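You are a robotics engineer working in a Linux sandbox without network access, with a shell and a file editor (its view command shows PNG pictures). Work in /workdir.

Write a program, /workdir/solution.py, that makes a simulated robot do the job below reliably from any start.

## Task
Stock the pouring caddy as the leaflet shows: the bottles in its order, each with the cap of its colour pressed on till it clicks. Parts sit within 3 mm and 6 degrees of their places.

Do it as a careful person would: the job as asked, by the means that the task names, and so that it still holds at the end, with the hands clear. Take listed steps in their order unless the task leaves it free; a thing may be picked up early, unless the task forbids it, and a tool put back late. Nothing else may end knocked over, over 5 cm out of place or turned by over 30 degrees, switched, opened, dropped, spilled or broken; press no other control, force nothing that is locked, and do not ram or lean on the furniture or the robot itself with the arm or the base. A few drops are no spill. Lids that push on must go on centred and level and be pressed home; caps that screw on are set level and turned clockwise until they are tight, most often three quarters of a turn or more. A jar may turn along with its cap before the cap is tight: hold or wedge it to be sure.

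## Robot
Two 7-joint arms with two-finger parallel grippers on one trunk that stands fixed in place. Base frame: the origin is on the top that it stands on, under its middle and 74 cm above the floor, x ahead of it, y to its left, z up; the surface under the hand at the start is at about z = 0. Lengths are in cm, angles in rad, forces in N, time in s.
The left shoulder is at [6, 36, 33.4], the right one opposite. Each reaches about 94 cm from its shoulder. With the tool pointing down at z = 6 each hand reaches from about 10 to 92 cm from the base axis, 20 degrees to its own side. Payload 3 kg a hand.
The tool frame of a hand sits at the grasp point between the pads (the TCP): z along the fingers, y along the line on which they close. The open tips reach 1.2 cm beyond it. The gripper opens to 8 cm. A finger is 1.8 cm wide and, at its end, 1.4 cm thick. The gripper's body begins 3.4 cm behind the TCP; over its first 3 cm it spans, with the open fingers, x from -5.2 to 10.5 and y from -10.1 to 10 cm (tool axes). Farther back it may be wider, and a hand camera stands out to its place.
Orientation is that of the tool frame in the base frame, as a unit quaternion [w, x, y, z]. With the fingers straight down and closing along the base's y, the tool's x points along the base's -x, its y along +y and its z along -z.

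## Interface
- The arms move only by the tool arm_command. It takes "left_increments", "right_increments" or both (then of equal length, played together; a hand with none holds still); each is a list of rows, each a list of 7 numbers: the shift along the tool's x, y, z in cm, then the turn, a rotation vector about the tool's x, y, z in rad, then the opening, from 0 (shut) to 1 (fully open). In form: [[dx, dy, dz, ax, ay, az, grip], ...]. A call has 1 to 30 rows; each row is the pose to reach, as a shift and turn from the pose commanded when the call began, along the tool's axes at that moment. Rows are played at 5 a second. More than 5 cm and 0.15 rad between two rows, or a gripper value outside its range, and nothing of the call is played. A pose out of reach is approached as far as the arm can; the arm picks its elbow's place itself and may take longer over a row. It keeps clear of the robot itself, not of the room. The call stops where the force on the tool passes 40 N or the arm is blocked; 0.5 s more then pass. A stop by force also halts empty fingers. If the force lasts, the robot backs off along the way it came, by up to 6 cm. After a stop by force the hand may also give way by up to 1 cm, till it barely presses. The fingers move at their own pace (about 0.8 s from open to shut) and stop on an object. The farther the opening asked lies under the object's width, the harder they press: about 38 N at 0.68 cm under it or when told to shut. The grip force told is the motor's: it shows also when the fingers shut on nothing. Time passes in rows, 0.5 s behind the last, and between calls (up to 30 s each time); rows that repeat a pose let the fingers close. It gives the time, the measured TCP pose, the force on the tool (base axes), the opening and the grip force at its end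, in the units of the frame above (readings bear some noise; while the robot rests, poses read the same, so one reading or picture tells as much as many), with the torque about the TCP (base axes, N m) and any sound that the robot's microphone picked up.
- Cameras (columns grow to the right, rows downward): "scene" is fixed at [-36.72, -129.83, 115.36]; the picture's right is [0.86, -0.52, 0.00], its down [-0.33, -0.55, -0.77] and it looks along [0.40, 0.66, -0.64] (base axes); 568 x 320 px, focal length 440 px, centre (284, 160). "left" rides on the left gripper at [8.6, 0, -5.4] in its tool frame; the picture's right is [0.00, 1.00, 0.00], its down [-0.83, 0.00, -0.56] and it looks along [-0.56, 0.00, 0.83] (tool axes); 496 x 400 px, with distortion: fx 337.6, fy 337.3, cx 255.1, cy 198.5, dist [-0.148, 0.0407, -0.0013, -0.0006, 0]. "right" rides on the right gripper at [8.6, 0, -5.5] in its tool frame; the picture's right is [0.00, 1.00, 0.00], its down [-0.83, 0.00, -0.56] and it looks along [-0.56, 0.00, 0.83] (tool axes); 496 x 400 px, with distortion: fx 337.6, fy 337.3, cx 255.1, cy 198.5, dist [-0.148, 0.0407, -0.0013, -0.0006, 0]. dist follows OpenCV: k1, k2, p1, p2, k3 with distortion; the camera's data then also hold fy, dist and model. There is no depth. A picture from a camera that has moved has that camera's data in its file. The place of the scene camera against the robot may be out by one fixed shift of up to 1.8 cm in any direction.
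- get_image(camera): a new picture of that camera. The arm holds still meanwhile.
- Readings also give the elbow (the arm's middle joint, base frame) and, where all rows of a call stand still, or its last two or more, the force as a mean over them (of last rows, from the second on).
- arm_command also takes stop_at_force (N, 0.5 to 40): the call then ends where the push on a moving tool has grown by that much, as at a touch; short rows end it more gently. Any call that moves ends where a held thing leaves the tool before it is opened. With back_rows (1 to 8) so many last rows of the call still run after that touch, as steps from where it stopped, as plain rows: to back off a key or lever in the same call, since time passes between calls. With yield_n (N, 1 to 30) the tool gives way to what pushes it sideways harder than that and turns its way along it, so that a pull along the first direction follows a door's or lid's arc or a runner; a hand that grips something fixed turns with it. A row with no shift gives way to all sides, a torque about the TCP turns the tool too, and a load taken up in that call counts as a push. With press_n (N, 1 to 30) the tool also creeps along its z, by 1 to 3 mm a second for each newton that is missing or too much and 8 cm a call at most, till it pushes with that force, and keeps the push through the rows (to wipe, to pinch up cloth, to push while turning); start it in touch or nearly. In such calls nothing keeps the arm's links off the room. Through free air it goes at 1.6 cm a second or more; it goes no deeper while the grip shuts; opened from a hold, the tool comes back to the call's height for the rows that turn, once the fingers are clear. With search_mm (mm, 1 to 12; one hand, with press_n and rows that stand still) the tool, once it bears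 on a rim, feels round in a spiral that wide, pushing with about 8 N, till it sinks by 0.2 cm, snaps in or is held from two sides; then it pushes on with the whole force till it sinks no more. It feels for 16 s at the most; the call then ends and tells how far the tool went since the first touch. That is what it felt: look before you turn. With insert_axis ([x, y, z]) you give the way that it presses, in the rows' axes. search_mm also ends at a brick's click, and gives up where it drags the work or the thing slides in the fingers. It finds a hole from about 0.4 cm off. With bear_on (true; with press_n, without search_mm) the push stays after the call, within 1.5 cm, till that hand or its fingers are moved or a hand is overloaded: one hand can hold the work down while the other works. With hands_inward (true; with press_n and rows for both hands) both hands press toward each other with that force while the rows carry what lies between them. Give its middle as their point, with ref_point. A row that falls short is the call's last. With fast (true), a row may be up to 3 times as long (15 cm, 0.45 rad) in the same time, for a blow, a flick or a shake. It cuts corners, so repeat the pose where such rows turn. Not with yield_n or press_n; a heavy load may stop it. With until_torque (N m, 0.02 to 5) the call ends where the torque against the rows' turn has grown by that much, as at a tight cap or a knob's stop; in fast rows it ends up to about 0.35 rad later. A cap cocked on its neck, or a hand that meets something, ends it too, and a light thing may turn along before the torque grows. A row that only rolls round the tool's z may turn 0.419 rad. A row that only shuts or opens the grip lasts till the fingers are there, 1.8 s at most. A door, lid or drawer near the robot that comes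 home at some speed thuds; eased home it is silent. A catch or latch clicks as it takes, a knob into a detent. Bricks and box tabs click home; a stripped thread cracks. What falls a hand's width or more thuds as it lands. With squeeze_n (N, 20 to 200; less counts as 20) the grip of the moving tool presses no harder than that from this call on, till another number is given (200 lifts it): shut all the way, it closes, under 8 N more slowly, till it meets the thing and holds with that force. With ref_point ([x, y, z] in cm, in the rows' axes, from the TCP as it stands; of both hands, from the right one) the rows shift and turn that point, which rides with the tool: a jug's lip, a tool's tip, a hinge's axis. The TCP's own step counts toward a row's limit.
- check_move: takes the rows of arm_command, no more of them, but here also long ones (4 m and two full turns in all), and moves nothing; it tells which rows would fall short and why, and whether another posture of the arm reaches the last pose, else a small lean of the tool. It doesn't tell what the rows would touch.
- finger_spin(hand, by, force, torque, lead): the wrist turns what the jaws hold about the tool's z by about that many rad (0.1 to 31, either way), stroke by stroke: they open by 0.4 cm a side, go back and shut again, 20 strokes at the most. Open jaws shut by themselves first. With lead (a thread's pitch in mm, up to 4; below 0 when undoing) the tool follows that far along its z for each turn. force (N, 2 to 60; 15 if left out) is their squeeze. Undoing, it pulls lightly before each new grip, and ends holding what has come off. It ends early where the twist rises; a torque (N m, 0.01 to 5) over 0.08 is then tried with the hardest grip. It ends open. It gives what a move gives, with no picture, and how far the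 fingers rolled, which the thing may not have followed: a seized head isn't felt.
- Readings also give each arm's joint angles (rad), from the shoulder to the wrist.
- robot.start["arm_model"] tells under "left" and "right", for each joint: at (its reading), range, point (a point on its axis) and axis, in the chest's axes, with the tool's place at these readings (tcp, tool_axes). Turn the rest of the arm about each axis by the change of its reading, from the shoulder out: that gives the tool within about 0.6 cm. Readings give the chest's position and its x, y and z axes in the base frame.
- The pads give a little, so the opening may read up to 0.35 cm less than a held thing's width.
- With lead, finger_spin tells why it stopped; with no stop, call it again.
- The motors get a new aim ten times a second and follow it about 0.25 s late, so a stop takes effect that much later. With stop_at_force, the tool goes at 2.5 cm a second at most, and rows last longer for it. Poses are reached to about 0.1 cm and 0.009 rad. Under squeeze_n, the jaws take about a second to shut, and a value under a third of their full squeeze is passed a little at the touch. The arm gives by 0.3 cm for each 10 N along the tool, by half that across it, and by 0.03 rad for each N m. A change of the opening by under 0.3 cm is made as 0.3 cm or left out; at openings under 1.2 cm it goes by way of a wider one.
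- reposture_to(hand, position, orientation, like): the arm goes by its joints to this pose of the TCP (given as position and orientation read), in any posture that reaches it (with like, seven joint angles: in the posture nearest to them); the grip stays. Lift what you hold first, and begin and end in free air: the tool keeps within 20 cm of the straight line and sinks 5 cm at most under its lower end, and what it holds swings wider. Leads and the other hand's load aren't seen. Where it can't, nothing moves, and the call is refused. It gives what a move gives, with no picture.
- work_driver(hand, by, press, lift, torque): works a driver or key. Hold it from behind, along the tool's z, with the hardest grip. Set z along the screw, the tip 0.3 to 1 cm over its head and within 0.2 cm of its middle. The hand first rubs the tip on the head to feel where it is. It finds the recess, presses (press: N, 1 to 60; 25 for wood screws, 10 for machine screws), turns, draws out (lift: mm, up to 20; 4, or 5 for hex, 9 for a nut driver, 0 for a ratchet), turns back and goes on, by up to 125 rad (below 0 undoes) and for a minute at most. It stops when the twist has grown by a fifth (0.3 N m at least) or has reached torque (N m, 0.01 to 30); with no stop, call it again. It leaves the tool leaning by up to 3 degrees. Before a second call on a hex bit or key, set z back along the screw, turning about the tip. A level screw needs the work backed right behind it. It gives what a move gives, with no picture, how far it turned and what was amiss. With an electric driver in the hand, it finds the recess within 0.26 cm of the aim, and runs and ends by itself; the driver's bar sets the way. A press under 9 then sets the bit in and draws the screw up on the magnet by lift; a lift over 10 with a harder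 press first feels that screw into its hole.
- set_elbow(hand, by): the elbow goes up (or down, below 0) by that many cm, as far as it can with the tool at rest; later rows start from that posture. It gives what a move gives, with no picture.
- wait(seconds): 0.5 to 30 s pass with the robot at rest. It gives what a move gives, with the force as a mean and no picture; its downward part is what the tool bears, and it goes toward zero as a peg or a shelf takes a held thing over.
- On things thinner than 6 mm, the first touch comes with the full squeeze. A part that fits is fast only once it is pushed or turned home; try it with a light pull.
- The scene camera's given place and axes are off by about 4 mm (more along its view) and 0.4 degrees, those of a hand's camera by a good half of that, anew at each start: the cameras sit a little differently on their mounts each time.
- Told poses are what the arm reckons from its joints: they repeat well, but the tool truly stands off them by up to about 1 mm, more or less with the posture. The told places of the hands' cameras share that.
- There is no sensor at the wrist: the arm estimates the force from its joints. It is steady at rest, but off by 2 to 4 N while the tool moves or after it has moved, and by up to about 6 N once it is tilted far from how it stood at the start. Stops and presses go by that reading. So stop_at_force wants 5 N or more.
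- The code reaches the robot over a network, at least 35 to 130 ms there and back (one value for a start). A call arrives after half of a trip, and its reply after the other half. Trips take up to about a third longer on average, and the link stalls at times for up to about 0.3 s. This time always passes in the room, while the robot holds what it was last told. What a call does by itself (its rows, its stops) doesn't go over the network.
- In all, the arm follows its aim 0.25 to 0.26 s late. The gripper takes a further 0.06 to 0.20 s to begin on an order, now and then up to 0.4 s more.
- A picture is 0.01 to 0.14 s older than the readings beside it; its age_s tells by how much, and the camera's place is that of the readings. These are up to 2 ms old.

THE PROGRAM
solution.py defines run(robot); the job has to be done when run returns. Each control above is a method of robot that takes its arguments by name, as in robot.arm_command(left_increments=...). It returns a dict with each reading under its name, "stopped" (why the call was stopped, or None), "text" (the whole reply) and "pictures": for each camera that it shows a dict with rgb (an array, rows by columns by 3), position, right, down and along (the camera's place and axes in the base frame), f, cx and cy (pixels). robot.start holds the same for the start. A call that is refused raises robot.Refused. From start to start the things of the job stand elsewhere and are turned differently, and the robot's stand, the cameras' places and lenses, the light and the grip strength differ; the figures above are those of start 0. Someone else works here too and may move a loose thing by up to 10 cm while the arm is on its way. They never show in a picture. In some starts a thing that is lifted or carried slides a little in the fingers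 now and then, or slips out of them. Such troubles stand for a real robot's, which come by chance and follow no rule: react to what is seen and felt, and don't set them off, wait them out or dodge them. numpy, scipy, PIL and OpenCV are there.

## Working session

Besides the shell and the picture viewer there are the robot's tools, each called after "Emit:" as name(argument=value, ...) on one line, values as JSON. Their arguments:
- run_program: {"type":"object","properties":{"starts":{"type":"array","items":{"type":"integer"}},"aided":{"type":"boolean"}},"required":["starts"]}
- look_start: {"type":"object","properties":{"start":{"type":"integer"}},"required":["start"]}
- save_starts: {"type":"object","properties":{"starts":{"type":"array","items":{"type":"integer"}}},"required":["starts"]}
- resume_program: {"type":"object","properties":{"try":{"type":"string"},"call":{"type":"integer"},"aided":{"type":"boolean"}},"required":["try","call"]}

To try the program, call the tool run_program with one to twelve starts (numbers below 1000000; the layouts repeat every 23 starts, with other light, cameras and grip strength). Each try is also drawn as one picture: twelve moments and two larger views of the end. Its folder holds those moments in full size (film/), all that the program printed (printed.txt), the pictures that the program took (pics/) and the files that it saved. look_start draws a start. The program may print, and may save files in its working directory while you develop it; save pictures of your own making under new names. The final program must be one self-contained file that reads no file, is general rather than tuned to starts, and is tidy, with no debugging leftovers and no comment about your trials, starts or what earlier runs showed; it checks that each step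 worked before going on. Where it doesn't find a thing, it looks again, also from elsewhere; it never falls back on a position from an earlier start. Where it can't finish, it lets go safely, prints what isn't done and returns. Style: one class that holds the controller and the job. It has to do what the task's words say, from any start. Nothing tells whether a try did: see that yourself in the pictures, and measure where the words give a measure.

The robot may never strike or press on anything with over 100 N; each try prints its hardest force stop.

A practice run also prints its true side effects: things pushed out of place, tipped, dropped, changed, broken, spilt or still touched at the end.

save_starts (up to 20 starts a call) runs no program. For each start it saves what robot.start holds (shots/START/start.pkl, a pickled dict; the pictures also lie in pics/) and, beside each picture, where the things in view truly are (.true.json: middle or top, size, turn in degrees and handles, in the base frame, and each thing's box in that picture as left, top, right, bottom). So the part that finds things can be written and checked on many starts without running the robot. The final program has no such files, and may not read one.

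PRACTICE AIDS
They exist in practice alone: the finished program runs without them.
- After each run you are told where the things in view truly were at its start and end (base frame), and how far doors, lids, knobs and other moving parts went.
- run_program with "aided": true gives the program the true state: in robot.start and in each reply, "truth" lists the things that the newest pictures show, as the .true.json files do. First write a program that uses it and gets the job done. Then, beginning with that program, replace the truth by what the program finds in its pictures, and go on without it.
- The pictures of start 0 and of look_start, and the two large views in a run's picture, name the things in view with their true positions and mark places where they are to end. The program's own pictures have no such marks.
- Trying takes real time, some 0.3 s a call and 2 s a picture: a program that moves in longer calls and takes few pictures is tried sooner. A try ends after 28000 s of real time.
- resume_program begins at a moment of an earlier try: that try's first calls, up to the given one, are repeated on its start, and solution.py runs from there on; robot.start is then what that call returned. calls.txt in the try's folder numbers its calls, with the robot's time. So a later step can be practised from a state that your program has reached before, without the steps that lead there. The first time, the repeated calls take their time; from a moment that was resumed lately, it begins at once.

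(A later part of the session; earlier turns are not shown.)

```bash
cd /workdir; cat src/70_handling.py
```

```text
    # ---- planning picks and places

    def obstacles(self, thing):
        """The solids that a hand at the thing must keep clear of, the arms aside."""
        return TRUNK + self.room_solids + self.solids(thing)

    def reach(self, hand, grip, thing, poses, costs=(0.0,), head_on=False):
        """The cheapest way to hold the thing by that grip in one of the poses: from straight above, or head on along the fingers."""
        poses = (np.array(poses)[:, None] @ thing.shape.turns).reshape(-1, 4, 4)
        tools = poses @ grip.pose
        costs = np.repeat(costs, len(thing.shape.turns)) + grip.cost + 3 * np.abs(tools[:, 2, 1]) + self.rng.uniform(0, 0.7 * self.setbacks)
        lifts = -tools[:, :3, 2] if head_on else np.tile(UP, (len(tools), 1))
        usable = np.flatnonzero(is_over_table(tools, grip))
        if not len(usable):
            return None
        fingers, scene = np.vstack([finger_spheres(opening_for(grip)), finger_spheres(grip.width)]), Solids(self.obstacles(thing))
        for part, least, wanted in ((HAND_SPHERES, 0.25, 0.8), (fingers, 0.05, 0.3)):
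            runs = np.linspace(0, thing.shape.clearing, 3)
            gaps = np.min([hand_room(shifts(run * lifts[usable]) @ tools[usable], part, scene) for run in runs], axis=0)
            costs[usable] += 3 * np.exp(-np.maximum(gaps, 0) / wanted)
            usable = usable[gaps > least]
            if not len(usable):
                return None
        postures, index = solve_postures(hand, tools[usable], 41)
        is_near_other, options = norm((poses[0] - ARM_FOOT[OTHER[hand]])[:2, 3]) < 36, []
        for park in self.parks(OTHER[hand]):
            if len(postures) and (is_near_other or not options):
                totals = costs[usable[index]] + self.effort(hand, postures, park)
                order = np.argsort(totals)
                best = np.r_[order[:300], order[300::len(order) // 400 + 1]]
                chosen = usable[index[best]]
                options += filter(None, [self.descent(hand, grip, thing, park, postures[best], poses[chosen], lifts[chosen], totals[best])])
        return cheapest(options)

    def descent(self, hand, grip, thing, park, postures, poses, lifts, costs):
        """Of the postures that hold the thing in the poses, the cheapest to which the arm can come down."""
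        scene, spheres = self.scene(hand, park, 0, thing), hand_spheres(opening_for(grip))
        gaps = arm_room(hand, postures, spheres[:7], *scene)
        if gaps.max() <= 0:
            return None
        postures, poses, lifts, costs = (values[gaps > 0] for values in (postures, poses, lifts, costs + 2 * np.exp(-np.maximum(gaps, 0) / 1.5)))
        loaded, tools = with_load(spheres, thing, grip), poses @ grip.pose
        full = CRUISE - (carry(tools[0], loaded[:, :3])[:, 2] - loaded[:, 3]).min()
        runs = np.linspace(0, max(full, 7), 13)[:, None, None]
        beyond = np.maximum(runs - thing.shape.clearing, 0)
        is_beyond = beyond.ravel() > 0
        outward = unit((tools - ARM_FOOT[hand])[:, :3, 3] * (1, 1, 0))
        for extra, slant in enumerate((0 * outward, -tools[:, :3, 2] * (1, 1, 0), outward, 2 * outward - 0.5 * UP, np.eye(3)[0] + 0 * outward)):
            paths, counts = follow(hand, postures, shifts((runs - beyond) * lifts + beyond * (UP + slant)) @ tools)
            totals, found = costs + 0.15 * (len(runs) - counts), []
            hopeful = [option for option in np.argsort(totals) if counts[option] > 4]
            for option in hopeful[:8] + hopeful[8::6]:
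                if found and totals[option] > min(found)[0]:
                    break
                path, steps = paths[option, :counts[option]], slice(counts[option])
                gaps = np.where(is_beyond[steps], arm_room(hand, path, loaded, *scene), arm_room(hand, path, spheres, *scene))
                to_thing = arm_room(hand, path, spheres, Solids(replace(thing, pose=poses[option]).solids))
                is_open = np.cumprod((gaps > np.linspace(-0.2, 0.8, 13)[steps]) & (to_thing > -0.1)) > 0
                tops = np.flatnonzero(is_open & is_beyond[steps] & (np.minimum(gaps, to_thing) > 1.5))
                if len(tops) and is_open[4]:
                    sums = costs[option] + 0.15 * (len(runs) - 1 - tops) + np.maximum.accumulate(self.aversion(hand, path, park))[tops]
                    found.append((sums.min(), option, tops[np.argmin(sums)]))
            if found:
                cost, option, top = min(found)
                return Reach(cost + min(extra, 1), hand, grip, poses[option], paths[option, top], park, lifts[option])
        return None

    def snatches(self, cap, width):
        """Ways to get a cap out of a corner with a loose grip, whichever way it lies: random tries, of which the roomiest breed.

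        In a wide grip the cap may lie nearer to one finger, which then sweeps it to the middle; lying askew, it rolls off.
        The farther it lies ahead of the pads, the likelier they are to squeeze it away.
        """
        low, high = np.array([(0, -1.1, -1.4, 1.4 - width / 2, 0.5), (2 * np.pi, 1.1, 1.4, width / 2 - 1.4, 0.85)])
        grip = Grip(shift(z=1.8) @ DOWN, width, 4 + 0.4 * width, True)
        spheres, scene = hand_spheres(opening_for(grip)), Solids(self.obstacles(cap))
        spheres, tries = np.vstack([spheres, spheres - (0, 0, CAP.clearing, 0)]), self.rng.uniform(low, high, (2000, 5))
        for count in (80, 60, 0):
            tools = shift(*cap.middle) @ turn("z", tries[:, 0]) @ shifts(tries[:, 2:]) @ turn("y", tries[:, 1]) @ DOWN
            gaps = hand_room(tools, spheres, scene) - 9 * ~is_over_table(tools, grip)
            ahead = ((cap.middle - tools[:, :3, 3]) * tools[:, :3, 2]).sum(1)
            skew, sweep = np.sin(2 * np.arccos(np.abs(tools[:, :3, 1] @ cap.pose[:3, 2]).clip(0, 1))), np.abs(tries[:, 3])
            risks = 3 * tries[:, 2] ** 2 + 3 * (tries[:, 4] - 0.5) + 12 * np.maximum(ahead - 0.9, 0) + 0.3 * sweep + (1 + 4 * sweep) * skew
            order = np.argsort(risks / 30 - np.minimum(gaps, 0.5) + self.rng.uniform(0, 0.1, len(gaps)))
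            tries = np.clip(tries[order[:count]].repeat(12, 0) + 0.04 * (high - low) * self.rng.normal(size=(12 * count, 5)), low, high)
        poses, costs = tools[order[:240]] @ inverse(grip.pose), risks[order[:240]]
        picks, stand_in = [], replace(cap, shape=replace(CAP, spins=1))
        for hand, part in itertools.product(HANDS, (0, 1)):
            if pick := self.reach(hand, grip, stand_in, poses[part::2], costs[part::2], True):
                tool = pick.pose @ grip.pose
                swept = shift(*tool[:3, 1] * (tool[:3, 1] @ (tool[:3, 3] - cap.middle))) @ cap.pose
                picks.append(pick._replace(pose=swept, grip=grip._replace(pose=inverse(swept) @ tool)))
        return picks

    def reach_seat(self, hand, grip, thing):
        """Like reach, for the thing's seat; what slides in far may be let go above it."""
        if grip.loose or not self.is_ready(thing):
            return None
        drops = np.arange(0, thing.shape.drop + 0.1, 0.5)
        return self.reach(hand, grip, thing, [shift(z=drop) @ thing.goal for drop in drops], drops)

    def free_places(self, thing, avoid=()):
        """Places on the table where the thing can be put down, the roomy ones near the caddy first."""
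        clearance = CELL * ndimage.distance_transform_edt(np.pad(self.free, 1))[1:-1:10, 1:-1:10].ravel()
        places = self.grid[::10, ::10].reshape(-1, 3)
        around_it = Solids(self.solids(thing) + TRUNK + FOOT_ZONES + [drum(14, 0, 5, shift(*place)) for place in avoid])
        clearance = np.minimum(clearance, around_it.room(places[:, None] + UP, np.array([7.0])) + 7)
        order = np.argsort(0.5 * norm(places - self.grid.mean((0, 1))) - 4 * clearance + np.abs(places[:, 0] - 35))
        chosen = []
        for place in places[order][clearance[order] > min(thing.shape.radius, 4) + 2]:
            if all(norm(place - other) > 9 for other in chosen):
                chosen.append(place)
        return chosen[:10]

    def reach_stopover(self, hand, grip, thing, avoid=()):
        """A way to put the thing down: best so that it can be seated from there, else as near to its usual rest as may be."""
        finishers, options = self.finishers(thing), []
        rank, drops = thing.shape.best_rest(grip), 0.3 * np.arange(2 + min(self.misses, 2))
        for place in self.free_places(thing, avoid):
            for rest in thing.shape.rests[rank:max(rank + 1, 2)] or thing.shape.rests[:2]:
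                for angle in around(1 if thing.shape.spins == ROUND and abs(rest[2, 2]) > 0.9 else 8):
                    pose = shift(*place) @ turn("z", angle) @ rest
                    if put := self.reach(hand, grip, thing, [shift(z=drop) @ pose for drop in drops], 10 * drops):
                        takes = filter(None, (self.reach(*finisher, thing, [pose], head_on=True) for finisher in finishers))
                        options.append(put._replace(cost=put.cost + min((take.cost for take in takes), default=30 + rest[2, 2] ** 2)))
            if sum(option.cost < 30 or rank or not finishers for option in options) > 2:
                break
        return cheapest(options)

    def finishers(self, thing):
        """The hands and the usual grips with which the thing can be seated."""
        return [(hand, grip) for hand in HANDS for grip in thing.shape.grips if self.reach_seat(hand, grip, thing)]

    def plan_pick(self, thing, avoid=()):
        """The best way to take the thing: so that it can be seated at once, else, or to clear some places, for a stopover."""
        picks = []
        for choice in (thing.shape.grips, thing.shape.spare_grips):
            direct = []
            for grip, hand in itertools.product(sorted(choice, key=lambda grip: grip.cost), HANDS):
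                if direct and 2 * grip.cost + 2 > min(direct)[0]:
                    break
                if norm(((thing.pose @ grip.pose)[:3, 3] - thing.middle)[:2]) > thing.shape.lever:
                    continue
                if pick := self.reach(hand, grip, thing, [thing.pose], head_on=thing.base is None):
                    picks.append(pick)
                    if put := not avoid and self.reach_seat(hand, grip, thing):
                        direct.append((pick.cost + put.cost, len(picks) - 1))
            if direct:
                return picks[min(direct)[1]]
            if any(pick.cost < 9 and not thing.shape.best_rest(pick.grip) for pick in picks):
                break
        else:
            for width in (2.8, 5.0, 7.1) if thing.shape is CAP else ():
                if width < 3 or min((pick.cost for pick in picks), default=99) > 14:
                    picks += self.snatches(thing, width)
        for pick in sorted(picks, key=lambda pick: pick.cost + 6 * thing.shape.best_rest(pick.grip))[:6]:
            if self.reach_stopover(pick.hand, pick.grip, thing, avoid):
                return pick
        return None

    def plan_drag(self, thing):
        """A way to set the shut fingers on a thing and a pull that takes it to where there is more room: the best of random tries."""
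        grip, scene, own = Grip(DOWN, 0, 0), Solids(self.obstacles(thing) + FOOT_ZONES), Solids(thing.solids)
        spheres, skin = hand_spheres(opening_for(grip)), carry(thing.pose, thing.shape.skin) + 0.4 * UP
        spins, tilts, ways, lengths = self.rng.uniform((0, -0.5, 0, 1), (2 * np.pi, 0.9, 2 * np.pi, 9), (3000, 4)).T
        tools = shift(*thing.middle) @ turn("z", spins) @ turn("y", tilts) @ DOWN @ shift(z=-1.2)
        pulls, sunk = turn("z", ways)[:, :3, 0] * lengths[:, None], np.arange(len(tools))
        while len(sunk):
            tools[sunk, 2, 3] += 0.1
            sunk = sunk[own.room(carry(tools[sunk], spheres[:, :3]), spheres[:, 3]) < 0.25]
        costs = 2 * np.abs(tilts) - scene.room((thing.middle + pulls)[:, None] + UP, np.array([7.0])) + 0.1 * norm(thing.middle + pulls - self.grid.mean((0, 1)))
        usable, least = np.argsort(costs), min(scene.room(skin[None], np.zeros(1))[0], 0.2) - 0.05
        for share in (0, 0.15, 0.3, 0.5, 0.75, 1):
            runs = share * pulls[usable, None]
            usable = usable[(scene.room(skin + runs, np.zeros(1)) > least) & (scene.room(carry(tools[usable], spheres[:, :3]) + runs - 0.3 * UP, spheres[:, 3]) > 0)]
        fingertip = Thing(Shape("spot", [Part(np.zeros((1, 3)))], [drum(0, 0, 0)], spins=1), "")
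        for index, hand in itertools.product(usable[:40], HANDS):
            if way := self.reach(hand, grip, fingertip, [tools[index] @ DOWN], head_on=False):
                start = tool_at(hand, way.posture)
                legs = [np.linspace(a, b, 8)[1:, None] for a, b in ((start, tools[index]), (tools[index], shift(*pulls[index]) @ tools[index]))]
                path, count = follow(hand, way.posture[None], np.vstack(legs))
                if count == 14 and arm_room(hand, path[0], spheres[:7], *self.scene(hand, way.park, 0, thing)).min() > 0:
                    return way, pulls[index]
        return None

    # ---- picking and placing

    def held(self):
        """The load, as it is now in the hand."""
        return replace(self.load.thing, pose=self.tool(self.load.hand) @ inverse(self.load.grip.pose))

    def settle(self, hand, goal, point, tolerance):
        """Nudges the tool until a point that rides with it is where it would be with the tool at the goal."""
        for _ in range(4):
            tool = self.tool(hand)
            miss = (carry(goal, [point]) - carry(tool, [point]))[0]
            if norm(miss * (1, 1, 0.4)) < tolerance:
                break
            self.glide(hand, shift(*0.8 * miss) @ tool)

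    def check_load(self):
        thing, hand, grip = self.load
        if not (1.3 if grip.loose else max(grip.width - 0.5, 0.08)) < self.read(hand, "finger_gap") < grip.width + 0.3:
            self.last_seen[thing] = self.held()
            self.load = None
            raise Setback(f"the {thing} is not in the fingers")

    def pick(self, thing, way):
        _, hand, grip, pose, posture, park, lift = way
        hold, clearing = inverse(thing.pose) @ pose @ grip.pose, thing.shape.clearing
        self.travel(hand, posture, park)
        self.review(self.picture(hand), thing)
        if norm((thing.pose @ hold - pose @ grip.pose)[:3, 3]) > 1.2:
            raise Setback(f"the {thing} has shifted")
        self.opening[hand] = opening_for(grip)
        self.come_down(hand, thing.pose @ hold, lift, clearing)
        self.review(self.picture(hand), thing)
        goal = thing.pose @ hold
        is_shallow = thing.shape in PLATES and grip.width > 1 and not thing.base
        above = shift(z=0.25 * is_shallow) @ goal
        self.approach(hand, shift(*(clearing - 0.5) * lift) @ above, above, stride=0.7, stop_at_force=7)
        self.settle(hand, above, np.zeros(3), 0.13)
        if is_shallow:
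            self.glide(hand, shift(z=-0.25) @ goal, stride=0.06, stop_at_force=5)
        slack = inverse(goal) @ self.tool(hand)
        self.set_fingers(hand, 0, squeeze_n=thing.shape.squeeze)
        self.load = Load(thing, hand, grip._replace(pose=grip.pose @ shift(slack[0, 3], 0, slack[2, 3])))
        self.missed[thing].append(thing.pose)
        self.move(thing, None)
        thing.base, self.misses = None, 0
        self.check_load()
        self.missed[thing].clear()
        self.rise(hand)
        self.check_load()

    def aim(self, host):
        """Looks at the load and at what it goes into, and corrects where both are taken to be."""
        thing, hand, grip = self.load
        picture = self.picture(hand)
        self.check_load()
        spin = 0.01 * (thing.shape.spins < ROUND)
        axes = shift(*picture.tool[:3, 3]) @ turn("z", heading(picture.tool[:3, 1]) - np.pi / 2)
        kept, slid, swung = (0.015, 0.015, 0.02, 0.008, 0.012, spin), (0.06, 0.03, 0.5, 0.01, 0.04, spin), (0.1, 0.02, 0.1, 0.008, 0.12, spin)
        found = clearest(*(sight(self.held(), [picture], self.solids(), spread, axes, TRUST) for spread in (kept, slid, swung)))
        if found.score > 0.4 * thing.shape.sure and not grip.loose:
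            self.load = Load(thing, hand, grip._replace(pose=inverse(found.pose) @ picture.tool))
        self.review(picture, self.caddy)
        if host and host.base:
            self.move(host, fit(host, [picture], self.solids(host) + self.held().solids, (0.2, 0.2, 0.02, 0, 0, spin)).pose)

    def check_grip(self):
        """Lets the other hand look how a plate has swung between the pads; its own hand sees it only edge on."""
        thing, hand, grip = self.load
        tool = self.tool(hand)
        headings = heading(tool[:3, 1]) + np.add.outer((0, np.pi), np.linspace(-0.7, 0.7, 5)).ravel()
        picture = self.look(self.held().probes, 30, (1.1, 1.25, 1.4), headings, hands=[OTHER[hand]])
        found = best_of(sight(self.held(), [picture], self.solids(), (0.2, 0.1, 0.3, 0, swing, 0), tool, TRUST) for swing in (0.05, 0.15))
        if found.score > thing.shape.sure:
            moved = six_of(inverse(tool) @ found.pose @ grip.pose) * (1, 0, 1, 0, 1, 0)
            self.load = Load(thing, hand, grip._replace(pose=grip.pose @ inverse(motion(moved))))

    def edge_in(self, rim):
        """Works a sharp-edged load over the rim, one corner first; where that meets the rim, it tries a little to the side.

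        Tells if the arm had the room to cant the load.
        """
        thing, hand, grip = self.load
        corners, steps = (np.array(column) for column in zip(*thing.shape.ways_in))
        tools = rim @ steps @ grip.pose
        canted = follow(hand, np.tile(self.posture(hand), (len(tools), 1)), [tools[:, 1]] * 2)[0][:, -1]
        gaps = np.minimum(arm_room(hand, canted, hand_spheres(grip.width), *self.scene(hand, self.posture(OTHER[hand]), 0)), 20 * limit_room(canted).min(1) - 1)
        gaps[follow(hand, canted, [tools[:, 1]])[1] == 0] = -9
        if gaps.max() < 0:
            return False
        merits = np.minimum(gaps, 1) - 0.1 * norm((corners - grip.pose[:3, 3])[:, :2]) + self.rng.uniform(0, 0.7 * self.misses, len(gaps))
        best = np.argmax(merits - 99 * (gaps < 0))
        aside = unit(np.cross(UP, rim[:3, :3] @ corners[best]))
        for count, offset in enumerate(self.rng.normal(0, 0.04 * min(self.misses, 3)) + np.array((0, 0.1, -0.1, 0.2, -0.2, 0.3, -0.3))):
            goal = shift(*offset * aside) @ tools[best, 0]
            self.approach(hand, shift(z=0.5 * bool(count)) @ self.tool(hand), goal, stride=0.7)
            self.settle(hand, goal, carry(inverse(grip.pose), [corners[best]])[0], 0.045)
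            _, dipped, pressed, upright, centred = tools[best] @ inverse(tools[best, 0]) @ self.tool(hand)
            if not self.glide(hand, dipped, stride=0.2, stop_at_force=6) and (self.tool(hand) - dipped)[2, 3] < 0.125:
                self.glide(hand, pressed, stride=0.2, start=dipped)
                if not self.glide(hand, upright, centred, stride=0.2, start=pressed, stop_at_force=12):
                    return True
                break
        raise Setback(f"the {thing} does not go in")

    def lower(self, pose, force):
        """Lowers the load, gently at the end, to that pose or until it meets that force, and tells how far it stays off."""
        hand, height = self.load.hand, (self.held().pose - pose)[2, 3]
        self.glide(hand, *(shift(z=min(level - height, 0)) @ self.tool(hand) for level in (0.25, 0.07, -0.1)), stride=0.4, stop_at_force=force)
        self.check_load()
        off = (self.held().pose - pose)[:3, 3]
        return off[2] if norm(off[:2]) < 0.7 else np.inf

    def slide_in(self, pose, entry):
        """Lowers the load to that pose; where it meets a rim, it feels for the opening."""
        thing, hand, _ = self.load
        slack = np.clip(entry / 2, 0.4, 0.8)
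        if (height := self.lower(pose, 7)) > slack:
            if height > entry - 0.6 > 0 and thing.shape not in PLATES:
                self.play(hand, np.zeros((2, 6)), press_n=8, search_mm=min(4 + 2 * self.misses, 9), insert_axis=(-self.tool(hand)[2, :3]).tolist())
                self.check_load()
            if self.lower(pose, 14) > (slack if entry else 1.4):
                raise Setback(f"the {thing} does not go in")

    def press_on(self):
        """Presses the cap in the fingers down, ever harder, until it clicks."""
        cap, hand, _ = self.load
        for force in (22, 30, 37):
            if "snap" not in self.heard:
                self.glide(hand, shift(z=-1.8) @ self.tool(hand), stride=0.15, stop_at_force=force)
        if "snap" not in self.heard:
            raise Setback(f"the {cap} has not clicked")

    def place(self, put, host):
        """Brings the load down as planned, into the host or onto the table, and lets go."""
        thing, hand, grip = self.load
        local = inverse(host.pose) @ put.pose if host else put.pose
        entry = thing.shape.entry - (put.pose - thing.goal)[2, 3] if host else 0
        self.travel(hand, put.posture, put.park)
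        for height in (thing.shape.clearing, entry + 0.35 if host else 1.5):
            self.aim(host)
            pose = host.pose @ local if host else local
            self.come_down(hand, pose @ self.load.grip.pose, UP, height)
        is_canted = host and thing.shape.corner and (self.misses != 2 or thing.shape in PLATES)
        if not (is_canted and self.edge_in(shift(z=entry) @ pose)):
            self.settle(hand, shift(z=height) @ pose @ self.load.grip.pose, inverse(self.load.grip.pose)[:3, 3], 0.045 if host else 0.3)
        self.heard = ""
        self.slide_in(pose, entry)
        if host and thing.shape is CAP:
            self.press_on()
            self.done.add(thing)
        self.release(thing.goal if host else pose, host)
        if not host and (grip.loose or self.misses):
            self.move(thing, None)

    def release(self, pose, base):
        """Lets go of the load, which is in that pose, and takes the hand up."""
        thing, hand, grip = self.load
        self.set_fingers(hand, opening_for(grip))
        self.load, thing.base = None, base
        self.move(thing, pose)
        self.rise(hand)
        self.open_hand(hand)

    def let_go(self):
        """Sets the load down as it is held: on a free place if the arm gets there, else where it is."""
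        thing, hand, grip = self.load
        grounded = shift(z=-carry(self.held().pose, thing.shape.points)[:, 2].min()) @ self.held().pose
        centred = shift(*-self.held().middle[:2]) @ grounded
        poses = [shift(*place) @ turn("z", angle) @ centred for place in self.free_places(thing)[:4] for angle in around(4)]
        with suppress(Setback):
            if put := poses and self.reach(hand, grip, thing, poses, np.zeros(len(poses))):
                self.travel(hand, put.posture, put.park)
                grounded = put.pose
        with suppress(Setback):
            self.come_down(hand, grounded @ grip.pose, UP, 0, stop_at_force=7)
        self.release(self.held().pose, None)
        self.move(thing, None)

    def drag(self, thing, way, pull):
        """Presses lightly on a thing with the shut fingers and pulls it along."""
        hand = way.hand
        self.travel(hand, way.posture, way.park)
        self.review(self.picture(hand), thing)
        self.opening[hand] = 0.0
        self.come_down(hand, way.pose @ way.grip.pose, UP, 0.5)
        self.glide(hand, shift(z=-1.3) @ self.tool(hand), stride=0.15, stop_at_force=5)
        pressed = shift(z=-0.2) @ self.tool(hand)
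        self.glide(hand, pressed, shift(*pull) @ pressed, stride=0.7, stop_at_force=18)
        self.move(thing, shift(*(self.tool(hand) - pressed)[:3, 3]) @ thing.pose)
        thing.base = None

    def blockers(self, thing):
        """The fewest of the nearest loose things without which the thing could be picked up, the farthest of them first."""
        loose = [other for other in self.stock if other.pose is not None and other.base is None and other is not thing]
        near = sorted((other for other in loose if norm(other.middle - thing.middle) < 22), key=lambda other: norm(other.middle - thing.middle))
        poses, count = [other.pose for other in near], len(near)
        for other in near:
            other.pose = None
        while count and self.plan_pick(thing):
            count -= 1
            near[count].pose = poses[count]
        for other, pose in zip(near, poses):
            other.pose = pose
        return near[count::-1] if count < len(near) else []

    def take(self, thing):
        """Picks the thing up. If it is hemmed in, picks up what is in the way instead, or else drags it free."""
        if way := self.plan_pick(thing):
            return self.pick(thing, way)
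        for other in self.blockers(thing):
            if way := self.plan_pick(other, [thing.middle]):
                return self.pick(other, way)
        self.missed[thing].append(thing.pose)
        if dragging := self.plan_drag(thing):
            self.drag(thing, *dragging)
        self.move(thing, None)
        raise Setback(f"the {thing} had to be dragged free" if dragging else f"neither hand can get at the {thing}")

    def deliver(self, due):
        """Seats the load if it is the thing that is due and the grip allows it, else puts it down on the table."""
        if self.misses and self.load.thing.shape in PLATES:
            with suppress(Setback):
                self.check_grip()
        thing, hand, grip = self.load
        seat = thing is due and self.reach_seat(hand, grip, thing)
        avoid = [] if thing is due else [due.middle]
        is_balky = self.misses > (6 if thing.shape in PLATES else 2)
        if stopover := (not seat or is_balky or thing in self.unfaced) and self.reach_stopover(hand, grip, thing, avoid):
            self.place(stopover, None)
        elif seat:
            self.place(seat, thing.host)
        else:
            self.let_go()
            raise Setback(f"there was no good place for the {thing}")
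```

```bash
cd /workdir; python3 dev/sb.py 036 | grep "start15[89]" | tr '|' '\n' | cut -c1-160; cat dev/p.sh; cat dev/sb.py
```

```text
start158 [437] THUD 
 [437] purple cap: stopped (left hand): the held thing left the tool 
 [438] THUD 
 [539] purple cap: the right arm falls short 
 [549] purple cap: it EMPTY x3 
 [651] purple cap: row 4 (right hand): the force on the tool changed by as much as was as 
 [662] purple cap: it EMPTY x2 
 [747] purple cap: row 3 (right hand): the force on the tool passed its limit at 40 N (th 
 [803] purple cap: row 4 (right hand): the force on the tool changed by as much as was as 
 [829] THUD 
 [829] orange cap: stopped (left hand): the held thing left the tool 
 [1159] birch stirrer: it has shifted 
 [1209] purple cap: row 5 (right hand): the force on the tool changed by as much as was as 
 [1224] purple cap: it EMPTY 
 [1334] purple cap: it was not found 
 [1370] purple cap: row 5 (right hand): the force on the tool changed by as much as was as 
 [1381] purple cap: it EMPTY x2 
 [1428] purple cap: neither hand can get at it 
 [1448] purple cap: row 4 (right hand): the force on the tool changed by as much as was as 
 [1465] purple cap: it EMPTY x2 
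 [1525] purple cap: row 2 (right hand): the arm was blocked 
 [1534] purple cap: row 3 (right hand): the arm was blocked 
 [1546] purple cap: row 2 (right hand): the force on the tool changed by as much as was as 
 [1552] purple cap: it has shifted 
 [1560] purple cap: it EMPTY
start159 [94] THUD 
 [94] yellow bottle: it EMPTY 
 [166] THUD 
 [166] orange bottle: it EMPTY 
 [295] THUD 
 [295] red cap: it EMPTY 
 [503] THUD 
 [503] orange cap: stopped (left hand): the held thing left the tool 
 [524] orange cap: neither hand can get at it x10 
 [1013] THUD 
 [1013] blue cap: stopped (right hand): the held thing left the tool 
 [1453] orange cap: neither hand can get at it x3 
 [1721] orange cap: it was not found 
 [1781] orange cap: neither hand can get at it x12
#!/bin/bash
# p.sh RUN [from [to]] : compact printed.txt
grep -v "stops so far" /workdir/runs/$1/log.txt | sed -e 's/; the commanded.*//' -e 's/the force on the tool changed by as much as was asked/touch/' -e 's/ q\[.*//' -e 's/  */ /g' -e 's/stopped in //' -e 's/arm_command: //' -e 's/\[ /[/g' | awk -v a=${2:-0} -v b=${3:-99999} '{ if (match($0,/^(== | )\[[0-9]+\]/)) { s=$0; sub(/^[^[]*\[/,"",s); n=s+0 } if (n>=a && n<=b) print }' | grep -v "^Not done" | cut -c1-${W:-170}
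"sb.py RUNPREFIX : setbacks per start, collapsed"
import sys,glob,re,itertools
for d in sorted(glob.glob(f'/workdir/runs/{sys.argv[1]}_start*'),key=lambda d:int(d.split('start')[1])):
    n=0; ev=[]
    for l in open(d+'/log.txt'):
        m=re.match(r'(== | +)\[(\d+)\]',l)
        if m: n=m.group(2)
        if 'thud' in l: ev.append((n,'THUD'))
        elif l.startswith('survey') and "missing []" not in l: ev.append((n,l.split('caddy')[0].strip()))
        elif 'seated False' in l: ev.append((n,'unseated'))
        elif re.match(r'[a-z]+ [a-z ]+: ',l) and not l.startswith(('survey','not done')):
            t,w=l.strip().split(': ',1); w=w.replace('the '+t,'it').replace('neither hand can take it to its place','NOPLAN').replace('is no longer where it was','GONE').replace('is not in the fingers','EMPTY').replace('stopped in row','row').split('; the commanded')[0]
            ev.append((n,f'{t}: {w[:70]}'))
        elif 'Error' in l: ev.append((n,l.strip()[:60]))
    print(d.split('_')[-1],' | '.join(f'[{g[0][0]}] {k}'+(f' x{len(g)}' if len(g)>1 else '') for k,g in ((k,list(g)) for k,g in itertools.groupby(ev,key=lambda e:e[1]))))
```

```bash
cd /workdir; cat src/60_seeing.py
```

```text
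    # ---- seeing

    def calibrate(self, hand, data):
        """Measures how the camera sits on its hand, from where it shows the open pads."""
        self.pad_views[hand].append(Picture(data, hand, np.eye(4), CAMERA, []))
        found = fit(Thing(PADS, "black", np.eye(4)), self.pad_views[hand], [], (0.14, 0.14, 0.3, 0.0015, 0.0015, 0.0015), CAMERA)
        if found.score > 0.5:
            self.mount[hand][:] = inverse(found.pose) @ CAMERA

    def picture(self, hand):
        self.call("wait", seconds=0.5)
        data = self.robot.get_image(camera=hand)["pictures"][hand]
        if self.read(hand, "finger_gap") > FULL_GAP - 0.05 and len(self.pad_views[hand]) < 5:
            self.calibrate(hand, data)
        arms = arm_solids(OTHER[hand], self.posture(OTHER[hand]), -3.4) + arm_solids(hand, self.posture(hand))[:12]
        fingers = [solid for side in HANDS for solid in finger_solids(self.tool(side), self.read(side, "finger_gap"))]
        picture = Picture(data, hand, self.tool(hand), self.mount[hand], TRUNK + arms + fingers, self.wood[hand])
        picture.balance(self.solids())
        self.wood[hand] = picture.wood
        return picture

    def look(self, points, distance, slants, headings=around(12), without=(), earlier=(), hands=None):
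        """A picture from the place that shows most of the points, away from where the earlier ones were taken."""
        eyes = np.array([shift(*points.mean(0)) @ turn("z", angle) @ turn("y", -slant) @ shift(z=distance)
                         for slant in slants for angle in headings]) @ DOWN @ turn("z", np.pi / 2)
        tools, solids = eyes @ inverse(CAMERA), self.solids(*without)
        shown = np.array([replace(self.pad_views["left"][0], tool=tool, robot=TRUNK + finger_solids(tool, FULL_GAP))
                         .shows(points, solids).mean() for tool in tools])
        view_costs = 8 * (1 - shown) + sum(4 * np.exp(-3 * norm(eyes[:, :3, 3] - old.eye) / distance) for old in earlier)
        for _ in range(4):
            options = []
            for hand in hands or ([self.load.hand] if self.load else HANDS):
                postures, index = solve_postures(hand, tools, 33)
                park = self.posture(OTHER[hand]) if self.carries(OTHER[hand]) else self.parks(OTHER[hand])[0]
                costs, scene = self.effort(hand, postures, park) + view_costs[index], self.scene(hand, park, CRUISE - 1.5)
                for batch in np.array_split(np.argsort(costs), len(costs) // 150 + 1) if len(costs) else ():
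                    free = batch[arm_room(hand, postures[batch], self.spheres(hand), *scene) > 1.5]
                    if len(free):
                        options.append((costs[free[0]], hand, postures[free[0]], park))
                        break
            if options:
                _, hand, posture, park = min(options)
                with suppress(Setback):
                    self.travel(hand, posture, park)
                    return self.picture(hand)
        raise Setback("no place to look from")

    def overview(self, places, distance, slants=(0, 0.25, 0.5), earlier=()):
        """Pictures of the table around each of the places that can be looked at."""
        pictures = []
        for place in places:
            points = table_grid(np.subtract(place, 0.4 * distance), np.add(place, 0.45 * distance), 0.1 * distance).reshape(-1, 3)
            with suppress(Setback):
                pictures.append(self.look(points, distance, slants, earlier=earlier))
                pictures[-1].robot += self.held().solids if self.load else []
        return pictures

    def look_round(self, place, distance, earlier=()):
        """Pictures of the table around a place from above and from two sides, other than the earlier ones."""
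        pictures = []
        for slants in ((0, 0.25, 0.4), (0.5, 0.7), (0.5, 0.7)):
            pictures += self.overview([place], distance, slants, [*earlier, *pictures])
        return pictures

    def move(self, thing, pose):
        """Notes a thing's pose, or with None that it is lost or lifted; what is in or on it goes along."""
        old, thing.pose = thing.pose, pose
        if old is not None:
            self.last_seen[thing] = replace(thing, pose=old)
        for rider in self.things:
            if rider.base is thing and pose is not None and rider in self.done:
                self.move(rider, rider.goal)
            elif rider.base is thing and rider.pose is not None:
                self.move(rider, None if pose is None else pose @ inverse(old) @ rider.pose)

    def note(self, thing, sighting, base=None):
        """Takes a sighting for true if it is clear enough, and tells if it is; less will do in a seat, and for a caddy with things in it."""
        if base and base is thing.host:
            is_clear = sighting.score > max((0.4 if thing in self.done else 0.7) * thing.shape.sure, thing.shape.chance)
        else:
            is_clear = sighting.score > (0.6 if thing is self.caddy and self.done else 1) * thing.shape.sure
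        if is_clear:
            self.move(thing, sighting.pose)
            thing.base = base
        return is_clear

    def alike(self, thing):
        """The solids of what has or may have the same colour as the thing."""
        colours = ("white", "blue", "teal") if thing.colour == "black" else (thing.colour,)
        others = [other for other in self.things if other.colour not in colours or other is thing]
        room = [BEHIND_TABLE, *(self.room_solids if self.free is not None else [])]
        return self.solids(*others) + room + (TRUNK if thing.colour in MUTED else [])

    def sight_resting(self, thing, pictures, grid):
        """The best sighting of a thing in its usual rest somewhere on the grid, and the best one elsewhere."""
        solids = self.solids(thing)
        poses = likely_poses(thing, thing.shape.rests[0], pictures, grid, solids, solids + TRUNK, 4)
        if thing is self.caddy:  # Seen in part, it also matches the picture one well further on.
            poses = [pose @ shift(x) for pose in poses[:4] for x in (0, -PITCH, PITCH)]
        for reach in (0.7, 0.3):
            sightings = [sight(replace(thing, pose=pose), pictures, solids, sliding(replace(thing, pose=pose), reach)) for pose in poses]
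            poses = [sighting.pose for sighting in sightings]
        best = best_of(sightings)
        return best, best_of(rival for rival in sightings if norm((rival.pose - best.pose)[:3, 3]) > 3)

    def spot(self, thing, pictures, grid):
        """Searches the pictures for a thing in its usual rest; tells if it is clearly there."""
        best, _ = self.sight_resting(thing, pictures, grid)
        if best.score:
            self.last_seen[thing] = replace(thing, pose=best.pose)
        return self.note(thing, best)

    def spot_stock(self, pictures, grid):
        """Finds the loose stock: first what is least mistakable, since a thing that is known is not taken for another."""
        def doubt(thing):
            best, rival = self.sight_resting(thing, pictures, grid)
            return thing.shape is CAP, (rival.score - best.score) / thing.shape.sure

        for thing in sorted((thing for thing in self.stock if thing.shape not in PLATES), key=doubt):
            self.spot(thing, pictures, grid)

    def spot_leaflet(self, pictures, grid):
        """Finds the leaflet's stand by the strip of table that its foot covers."""
        covered = 1 - 2 * colour_map(pictures, "wood", grid, 0, self.solids())
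        poses = best_footprints(covered, grid, LEAFLET.points, np.linspace(-0.3, 0.3, 31), 1)
        self.leaflet.pose = poses[0] if poses else None

    def full_rack(self):
        """The rack, which alone hardly stands out from the table, and the plates in it as one shape; and the slot of each plate."""
        plates = (thing for thing in self.stock if thing.shape in PLATES)
        slots = {thing: slot for thing, slot in zip(plates, RACK_SLOTS) if thing.base is self.rack or thing not in self.last_seen}
        parts = [part._replace(points=carry(slot, part.points)) for thing, slot in slots.items() for part in thing.shape.parts]
        solids = [solid for thing, slot in slots.items() for solid in replace(thing, pose=slot).solids]
        return replace(RACK, parts=RACK.parts + parts, solids=RACK.solids + solids), slots

    def spot_rack(self, pictures, grid):
        """Finds the rack, starting from the first plate in it."""
        whole, slots = self.full_rack()
        solids, sightings = self.solids(self.rack, *slots), []
        for plate in list(slots)[:1]:
            for pose in likely_poses(plate, shift(z=0.5), pictures, grid, solids, (), 3):
                pose = fit(replace(plate, pose=pose), pictures, solids, (0.4, 0.4, 0, 0, 0, 0.15)).pose
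                guesses = [pose @ flip @ inverse(slots[twin]) for flip in plate.shape.turns for twin in slots if twin.shape is plate.shape]
                sightings += [fit(Thing(whole, "teal", guess), pictures, solids, (0.3, 0.3, 0, 0, 0, 0.06)) for guess in guesses]
        if self.note(self.rack, best_of(sightings)):
            for thing, slot in slots.items():
                thing.pose, thing.base = self.rack.pose @ slot, self.rack

    def survey(self):
        """Finds the caddy, then the leaflet, the stock and the bounds of the room."""
        pictures = []
        for place in itertools.product((27, 40, 15), (12, -15, 42, -42)):
            pictures += self.overview([place], 48)
            if pictures and self.spot(self.caddy, pictures, table_grid((0, -70), (60, 80))):
                break
        else:
            raise Setback("the caddy was not found")
        y = self.caddy.middle[1]
        self.grid = table_grid((TABLE_BACK, y - 70), (80, y + 70))
        places = [(x, y + side) for side, rows in zip((42, 14, -14, -42), itertools.cycle(((18, 50), (50, 18)))) for x in rows]
        pictures += self.overview(places, 46)
        self.spot(self.caddy, pictures, self.grid)
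        near = self.grid[20:-25, 40:-30]
        self.spot_leaflet(pictures, table_grid((36, y - 40), (64, y + 40)))
        self.spot_rack(pictures, near)
        self.spot_stock(pictures, near)
        self.find_lost(self.caddy)
        self.free, room = chart_table(pictures, self.grid, self.solids())
        self.room_solids = room + (UNSEEN_ROOM[1:2] if self.leaflet.pose is None else [])

    def refit_caddy(self, pictures):
        if self.caddy.pose is not None:
            self.note(self.caddy, sight(self.caddy, pictures, self.solids(self.caddy), sliding(self.caddy, 0.3)))

    def refit_rack(self, pictures):
        """Follows the rack in case it has been pushed, if the pictures show enough of it."""
        if self.rack.pose is not None and sum(picture.shows(self.rack.probes).mean() for picture in pictures) > 2:
            whole, slots = self.full_rack()
            poses = self.rack.pose @ shifts([(x, y, 0) for x in (-2, 0, 2) for y in (-1, 0, 1)])
            for reach in (0.7, 0.3):
                sightings = [fit(Thing(whole, "teal", pose), pictures, self.solids(self.rack, *slots), sliding(self.rack, reach)) for pose in poses]
                poses = [sighting.pose for sighting in sightings]
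            self.note(self.rack, best_of(sightings))

    def find(self, thing):
        """Looks for a lost thing: around where it was last, then all over the table, from ever new sides."""
        y, last = self.grid[..., 1].mean(), self.last_seen.get(thing)
        places = [] if last is None else [(last.middle[:2], 36), (last.middle[:2], 28)]
        pictures = []
        for place, distance in places + [((x, y + side), 38) for side in (0, 34, -34) for x in (52, 18)]:
            pictures += self.look_round(place, distance, pictures)
            if pictures:
                self.locate(thing, pictures[-6:], table_grid(np.subtract(place, 24), np.add(place, 24)))
            if thing.pose is not None:
                if last is not None and norm(thing.middle - last.middle) < 0.5:
                    self.faint.add(thing)
                if thing.shape.mouth:
                    self.unfaced.add(thing)
                self.given_up.discard(thing)
                return
        self.missed[thing].clear()
        self.given_up.add(thing)
        raise Setback(f"the {thing} was not found")

    def locate(self, thing, pictures, grid):
        """Notes where the pictures show a lost thing: in its seat, in the rack, or anyhow and anywhere on the grid."""
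        if thing is self.caddy:
            self.spot(thing, pictures, self.grid)
        elif thing is self.rack or thing.shape in PLATES and thing not in self.last_seen:
            self.spot_rack(pictures, self.grid)
        else:
            self.refit_caddy(pictures)
            self.refit_rack(pictures)
            seated, racked = self.sight_seated(thing, pictures), self.sight_racked(thing, pictures)
            fallen = sight_fallen(self.last_seen.get(thing, thing), pictures, grid, self.solids(), self.alike(thing), self.missed[thing])
            best = clearest(best_of((seated if seated.score > thing.shape.chance else racked, racked)), fallen)
            if best is seated or best is racked:
                self.note(thing, best, thing.host if best is seated else self.rack)
            elif self.note(thing, best) and self.caddy.pose is not None:
                is_sunk = (np.abs(carry(inverse(self.caddy.pose) @ best.pose, thing.shape.skin)) < CADDY.parts[0].points.max(0) - 0.5).all(1).any()
                thing.base = self.caddy if is_sunk and abs(best.pose[2, 2]) > 0.95 else None

    def find_lost(self, due):
        """Finds what has got lost, since it may be in the way; only the thing that is due must be found."""
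        for thing in self.things:
            if thing.pose is None and thing is not self.leaflet and not (self.load and self.load.thing is thing):
                if thing in (due, self.caddy):
                    self.find(thing)
                elif thing not in self.done | self.given_up:
                    with suppress(Setback):
                        self.find(thing)

    def sight_racked(self, thing, pictures):
        """The best sighting of the thing in a free slot of the rack."""
        slots = self.rack.pose @ RACK_SLOTS if self.rack.pose is not None and thing.shape in PLATES else ()
        taken = [other.pose[:3, 3] for other in self.stock if other.base is self.rack and other.pose is not None]
        return best_of(self.resight(replace(thing, pose=slot, base=self.rack), pictures, self.solids())
                       for slot in slots if all(norm(slot[:3, 3] - foot) > 2 for foot in taken))

    def sight_seated(self, thing, pictures):
        """The best sighting of the thing in its seat or stuck on its way in."""
        def at(height, aside, along):
            spread = aside, aside, along, aside / 4, aside / 4, 0.02 * (thing.shape.spins < ROUND)
            return sight(replace(thing, pose=shift(z=height) @ thing.goal), pictures, self.solids(thing), spread)

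        if not self.is_ready(thing):
            return best_of(())
        return clearest(best_of(at(0, aside, 0.05) for aside in (0.06, 0.12)), *(at(share * thing.shape.entry, 0.12, 0.4) for share in (0.5, 1)))

    def resight(self, thing, pictures, solids, doubt=1):
        """Looks for a thing close to where it is taken to be: leaning in the rack, slid on a level surface, or askew."""
        if thing.base is self.rack:
            return sight(thing, pictures, solids, doubt * np.array((0.08, 0.04, 0.04, 0.025, 0.012, 0.01)), thing.pose, TRUST)
        if thing.is_level:
            return sight(thing, pictures, solids, sliding(thing, 0.3 * doubt), trust=TRUST)
        askew, level = sight(thing, pictures, solids, *tumbling(thing, 0.15 * doubt), TRUST), laid_down(thing.shape, thing.pose)
        if thing.base or apart(thing.shape, thing.pose, level) > 1:
            return askew
        return clearest(self.resight(replace(thing, pose=level), pictures, solids, doubt), askew)

    def review(self, picture, wanted):
        """Refits the wanted thing and the loose ones in a picture, and notices those that are gone from their places."""
        lost = []
        for thing in self.things:
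            if thing.pose is None or thing is self.leaflet or thing.base and thing is not wanted:
                continue
            solids = self.solids(thing) + (self.held().solids if self.load else [])
            shown = picture.shows(thing.probes, solids)
            least = 0.7 if thing is not wanted else 0.05 if thing is self.caddy else 0.3
            if shown.mean() > least and norm(picture.eye - thing.middle) < 40:
                if thing is self.caddy and unit(picture.eye - thing.probes[shown].mean(0))[2] < 0.5:
                    continue  # A grazing view tells little about how far off it is.
                found = self.resight(thing, [picture], solids)
                if thing is wanted and found.score < thing.shape.sure:
                    found = clearest(found, self.resight(thing, [picture], solids, 3))
                is_bare = likeness(picture.tones(thing.probes[shown]), "wood").mean() > 0.6
                if found.score > 0.5 * thing.shape.sure:
                    self.move(thing, found.pose)
                elif shown.mean() > 0.7 and thing.base in (None, self.rack) and thing not in self.faint and (thing is wanted or is_bare):
                    lost.append(thing)
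        for thing in lost:
            self.move(thing, None)
        if lost:
            raise Setback(f"the {lost[0]} is no longer where it was")

    def face(self, thing):
        """Finds out on which side a hollow thing has its mouth, by looking at the sides that may have it until it shows."""
        shape, pictures = thing.shape, []
        twins = shift(*shape.middle) @ turn("y", around(shape.mouth.twins)) @ shift(*-shape.middle)
        evidence, headings = np.zeros(len(twins)), around(24)
        for _ in range(5):
            doubtful = twins[evidence > evidence.max() - 0.1]
            outwards = unit(carry(thing.pose @ doubtful, shape.mouth.rim).mean(1) - thing.middle)
            is_facing = ((turn("z", headings) @ turn("y", -0.7))[:, :3, 2] @ outwards.T).max(1) > 0.5
            if len(doubtful) == 1 and evidence.max() > 0 or not is_facing.any():
                break
            try:
                pictures.append(self.look(thing.probes, 27, (0.6, 0.75), headings[is_facing], [thing], pictures))
            except Setback:
                return
            self.review(pictures[-1], thing)
            evidence += [openness(pictures[-1], replace(thing, pose=thing.pose @ twin), self.solids(thing)) for twin in twins]
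        thing.pose = thing.pose @ twins[np.argmax(evidence)]
        self.unfaced.discard(thing)
```

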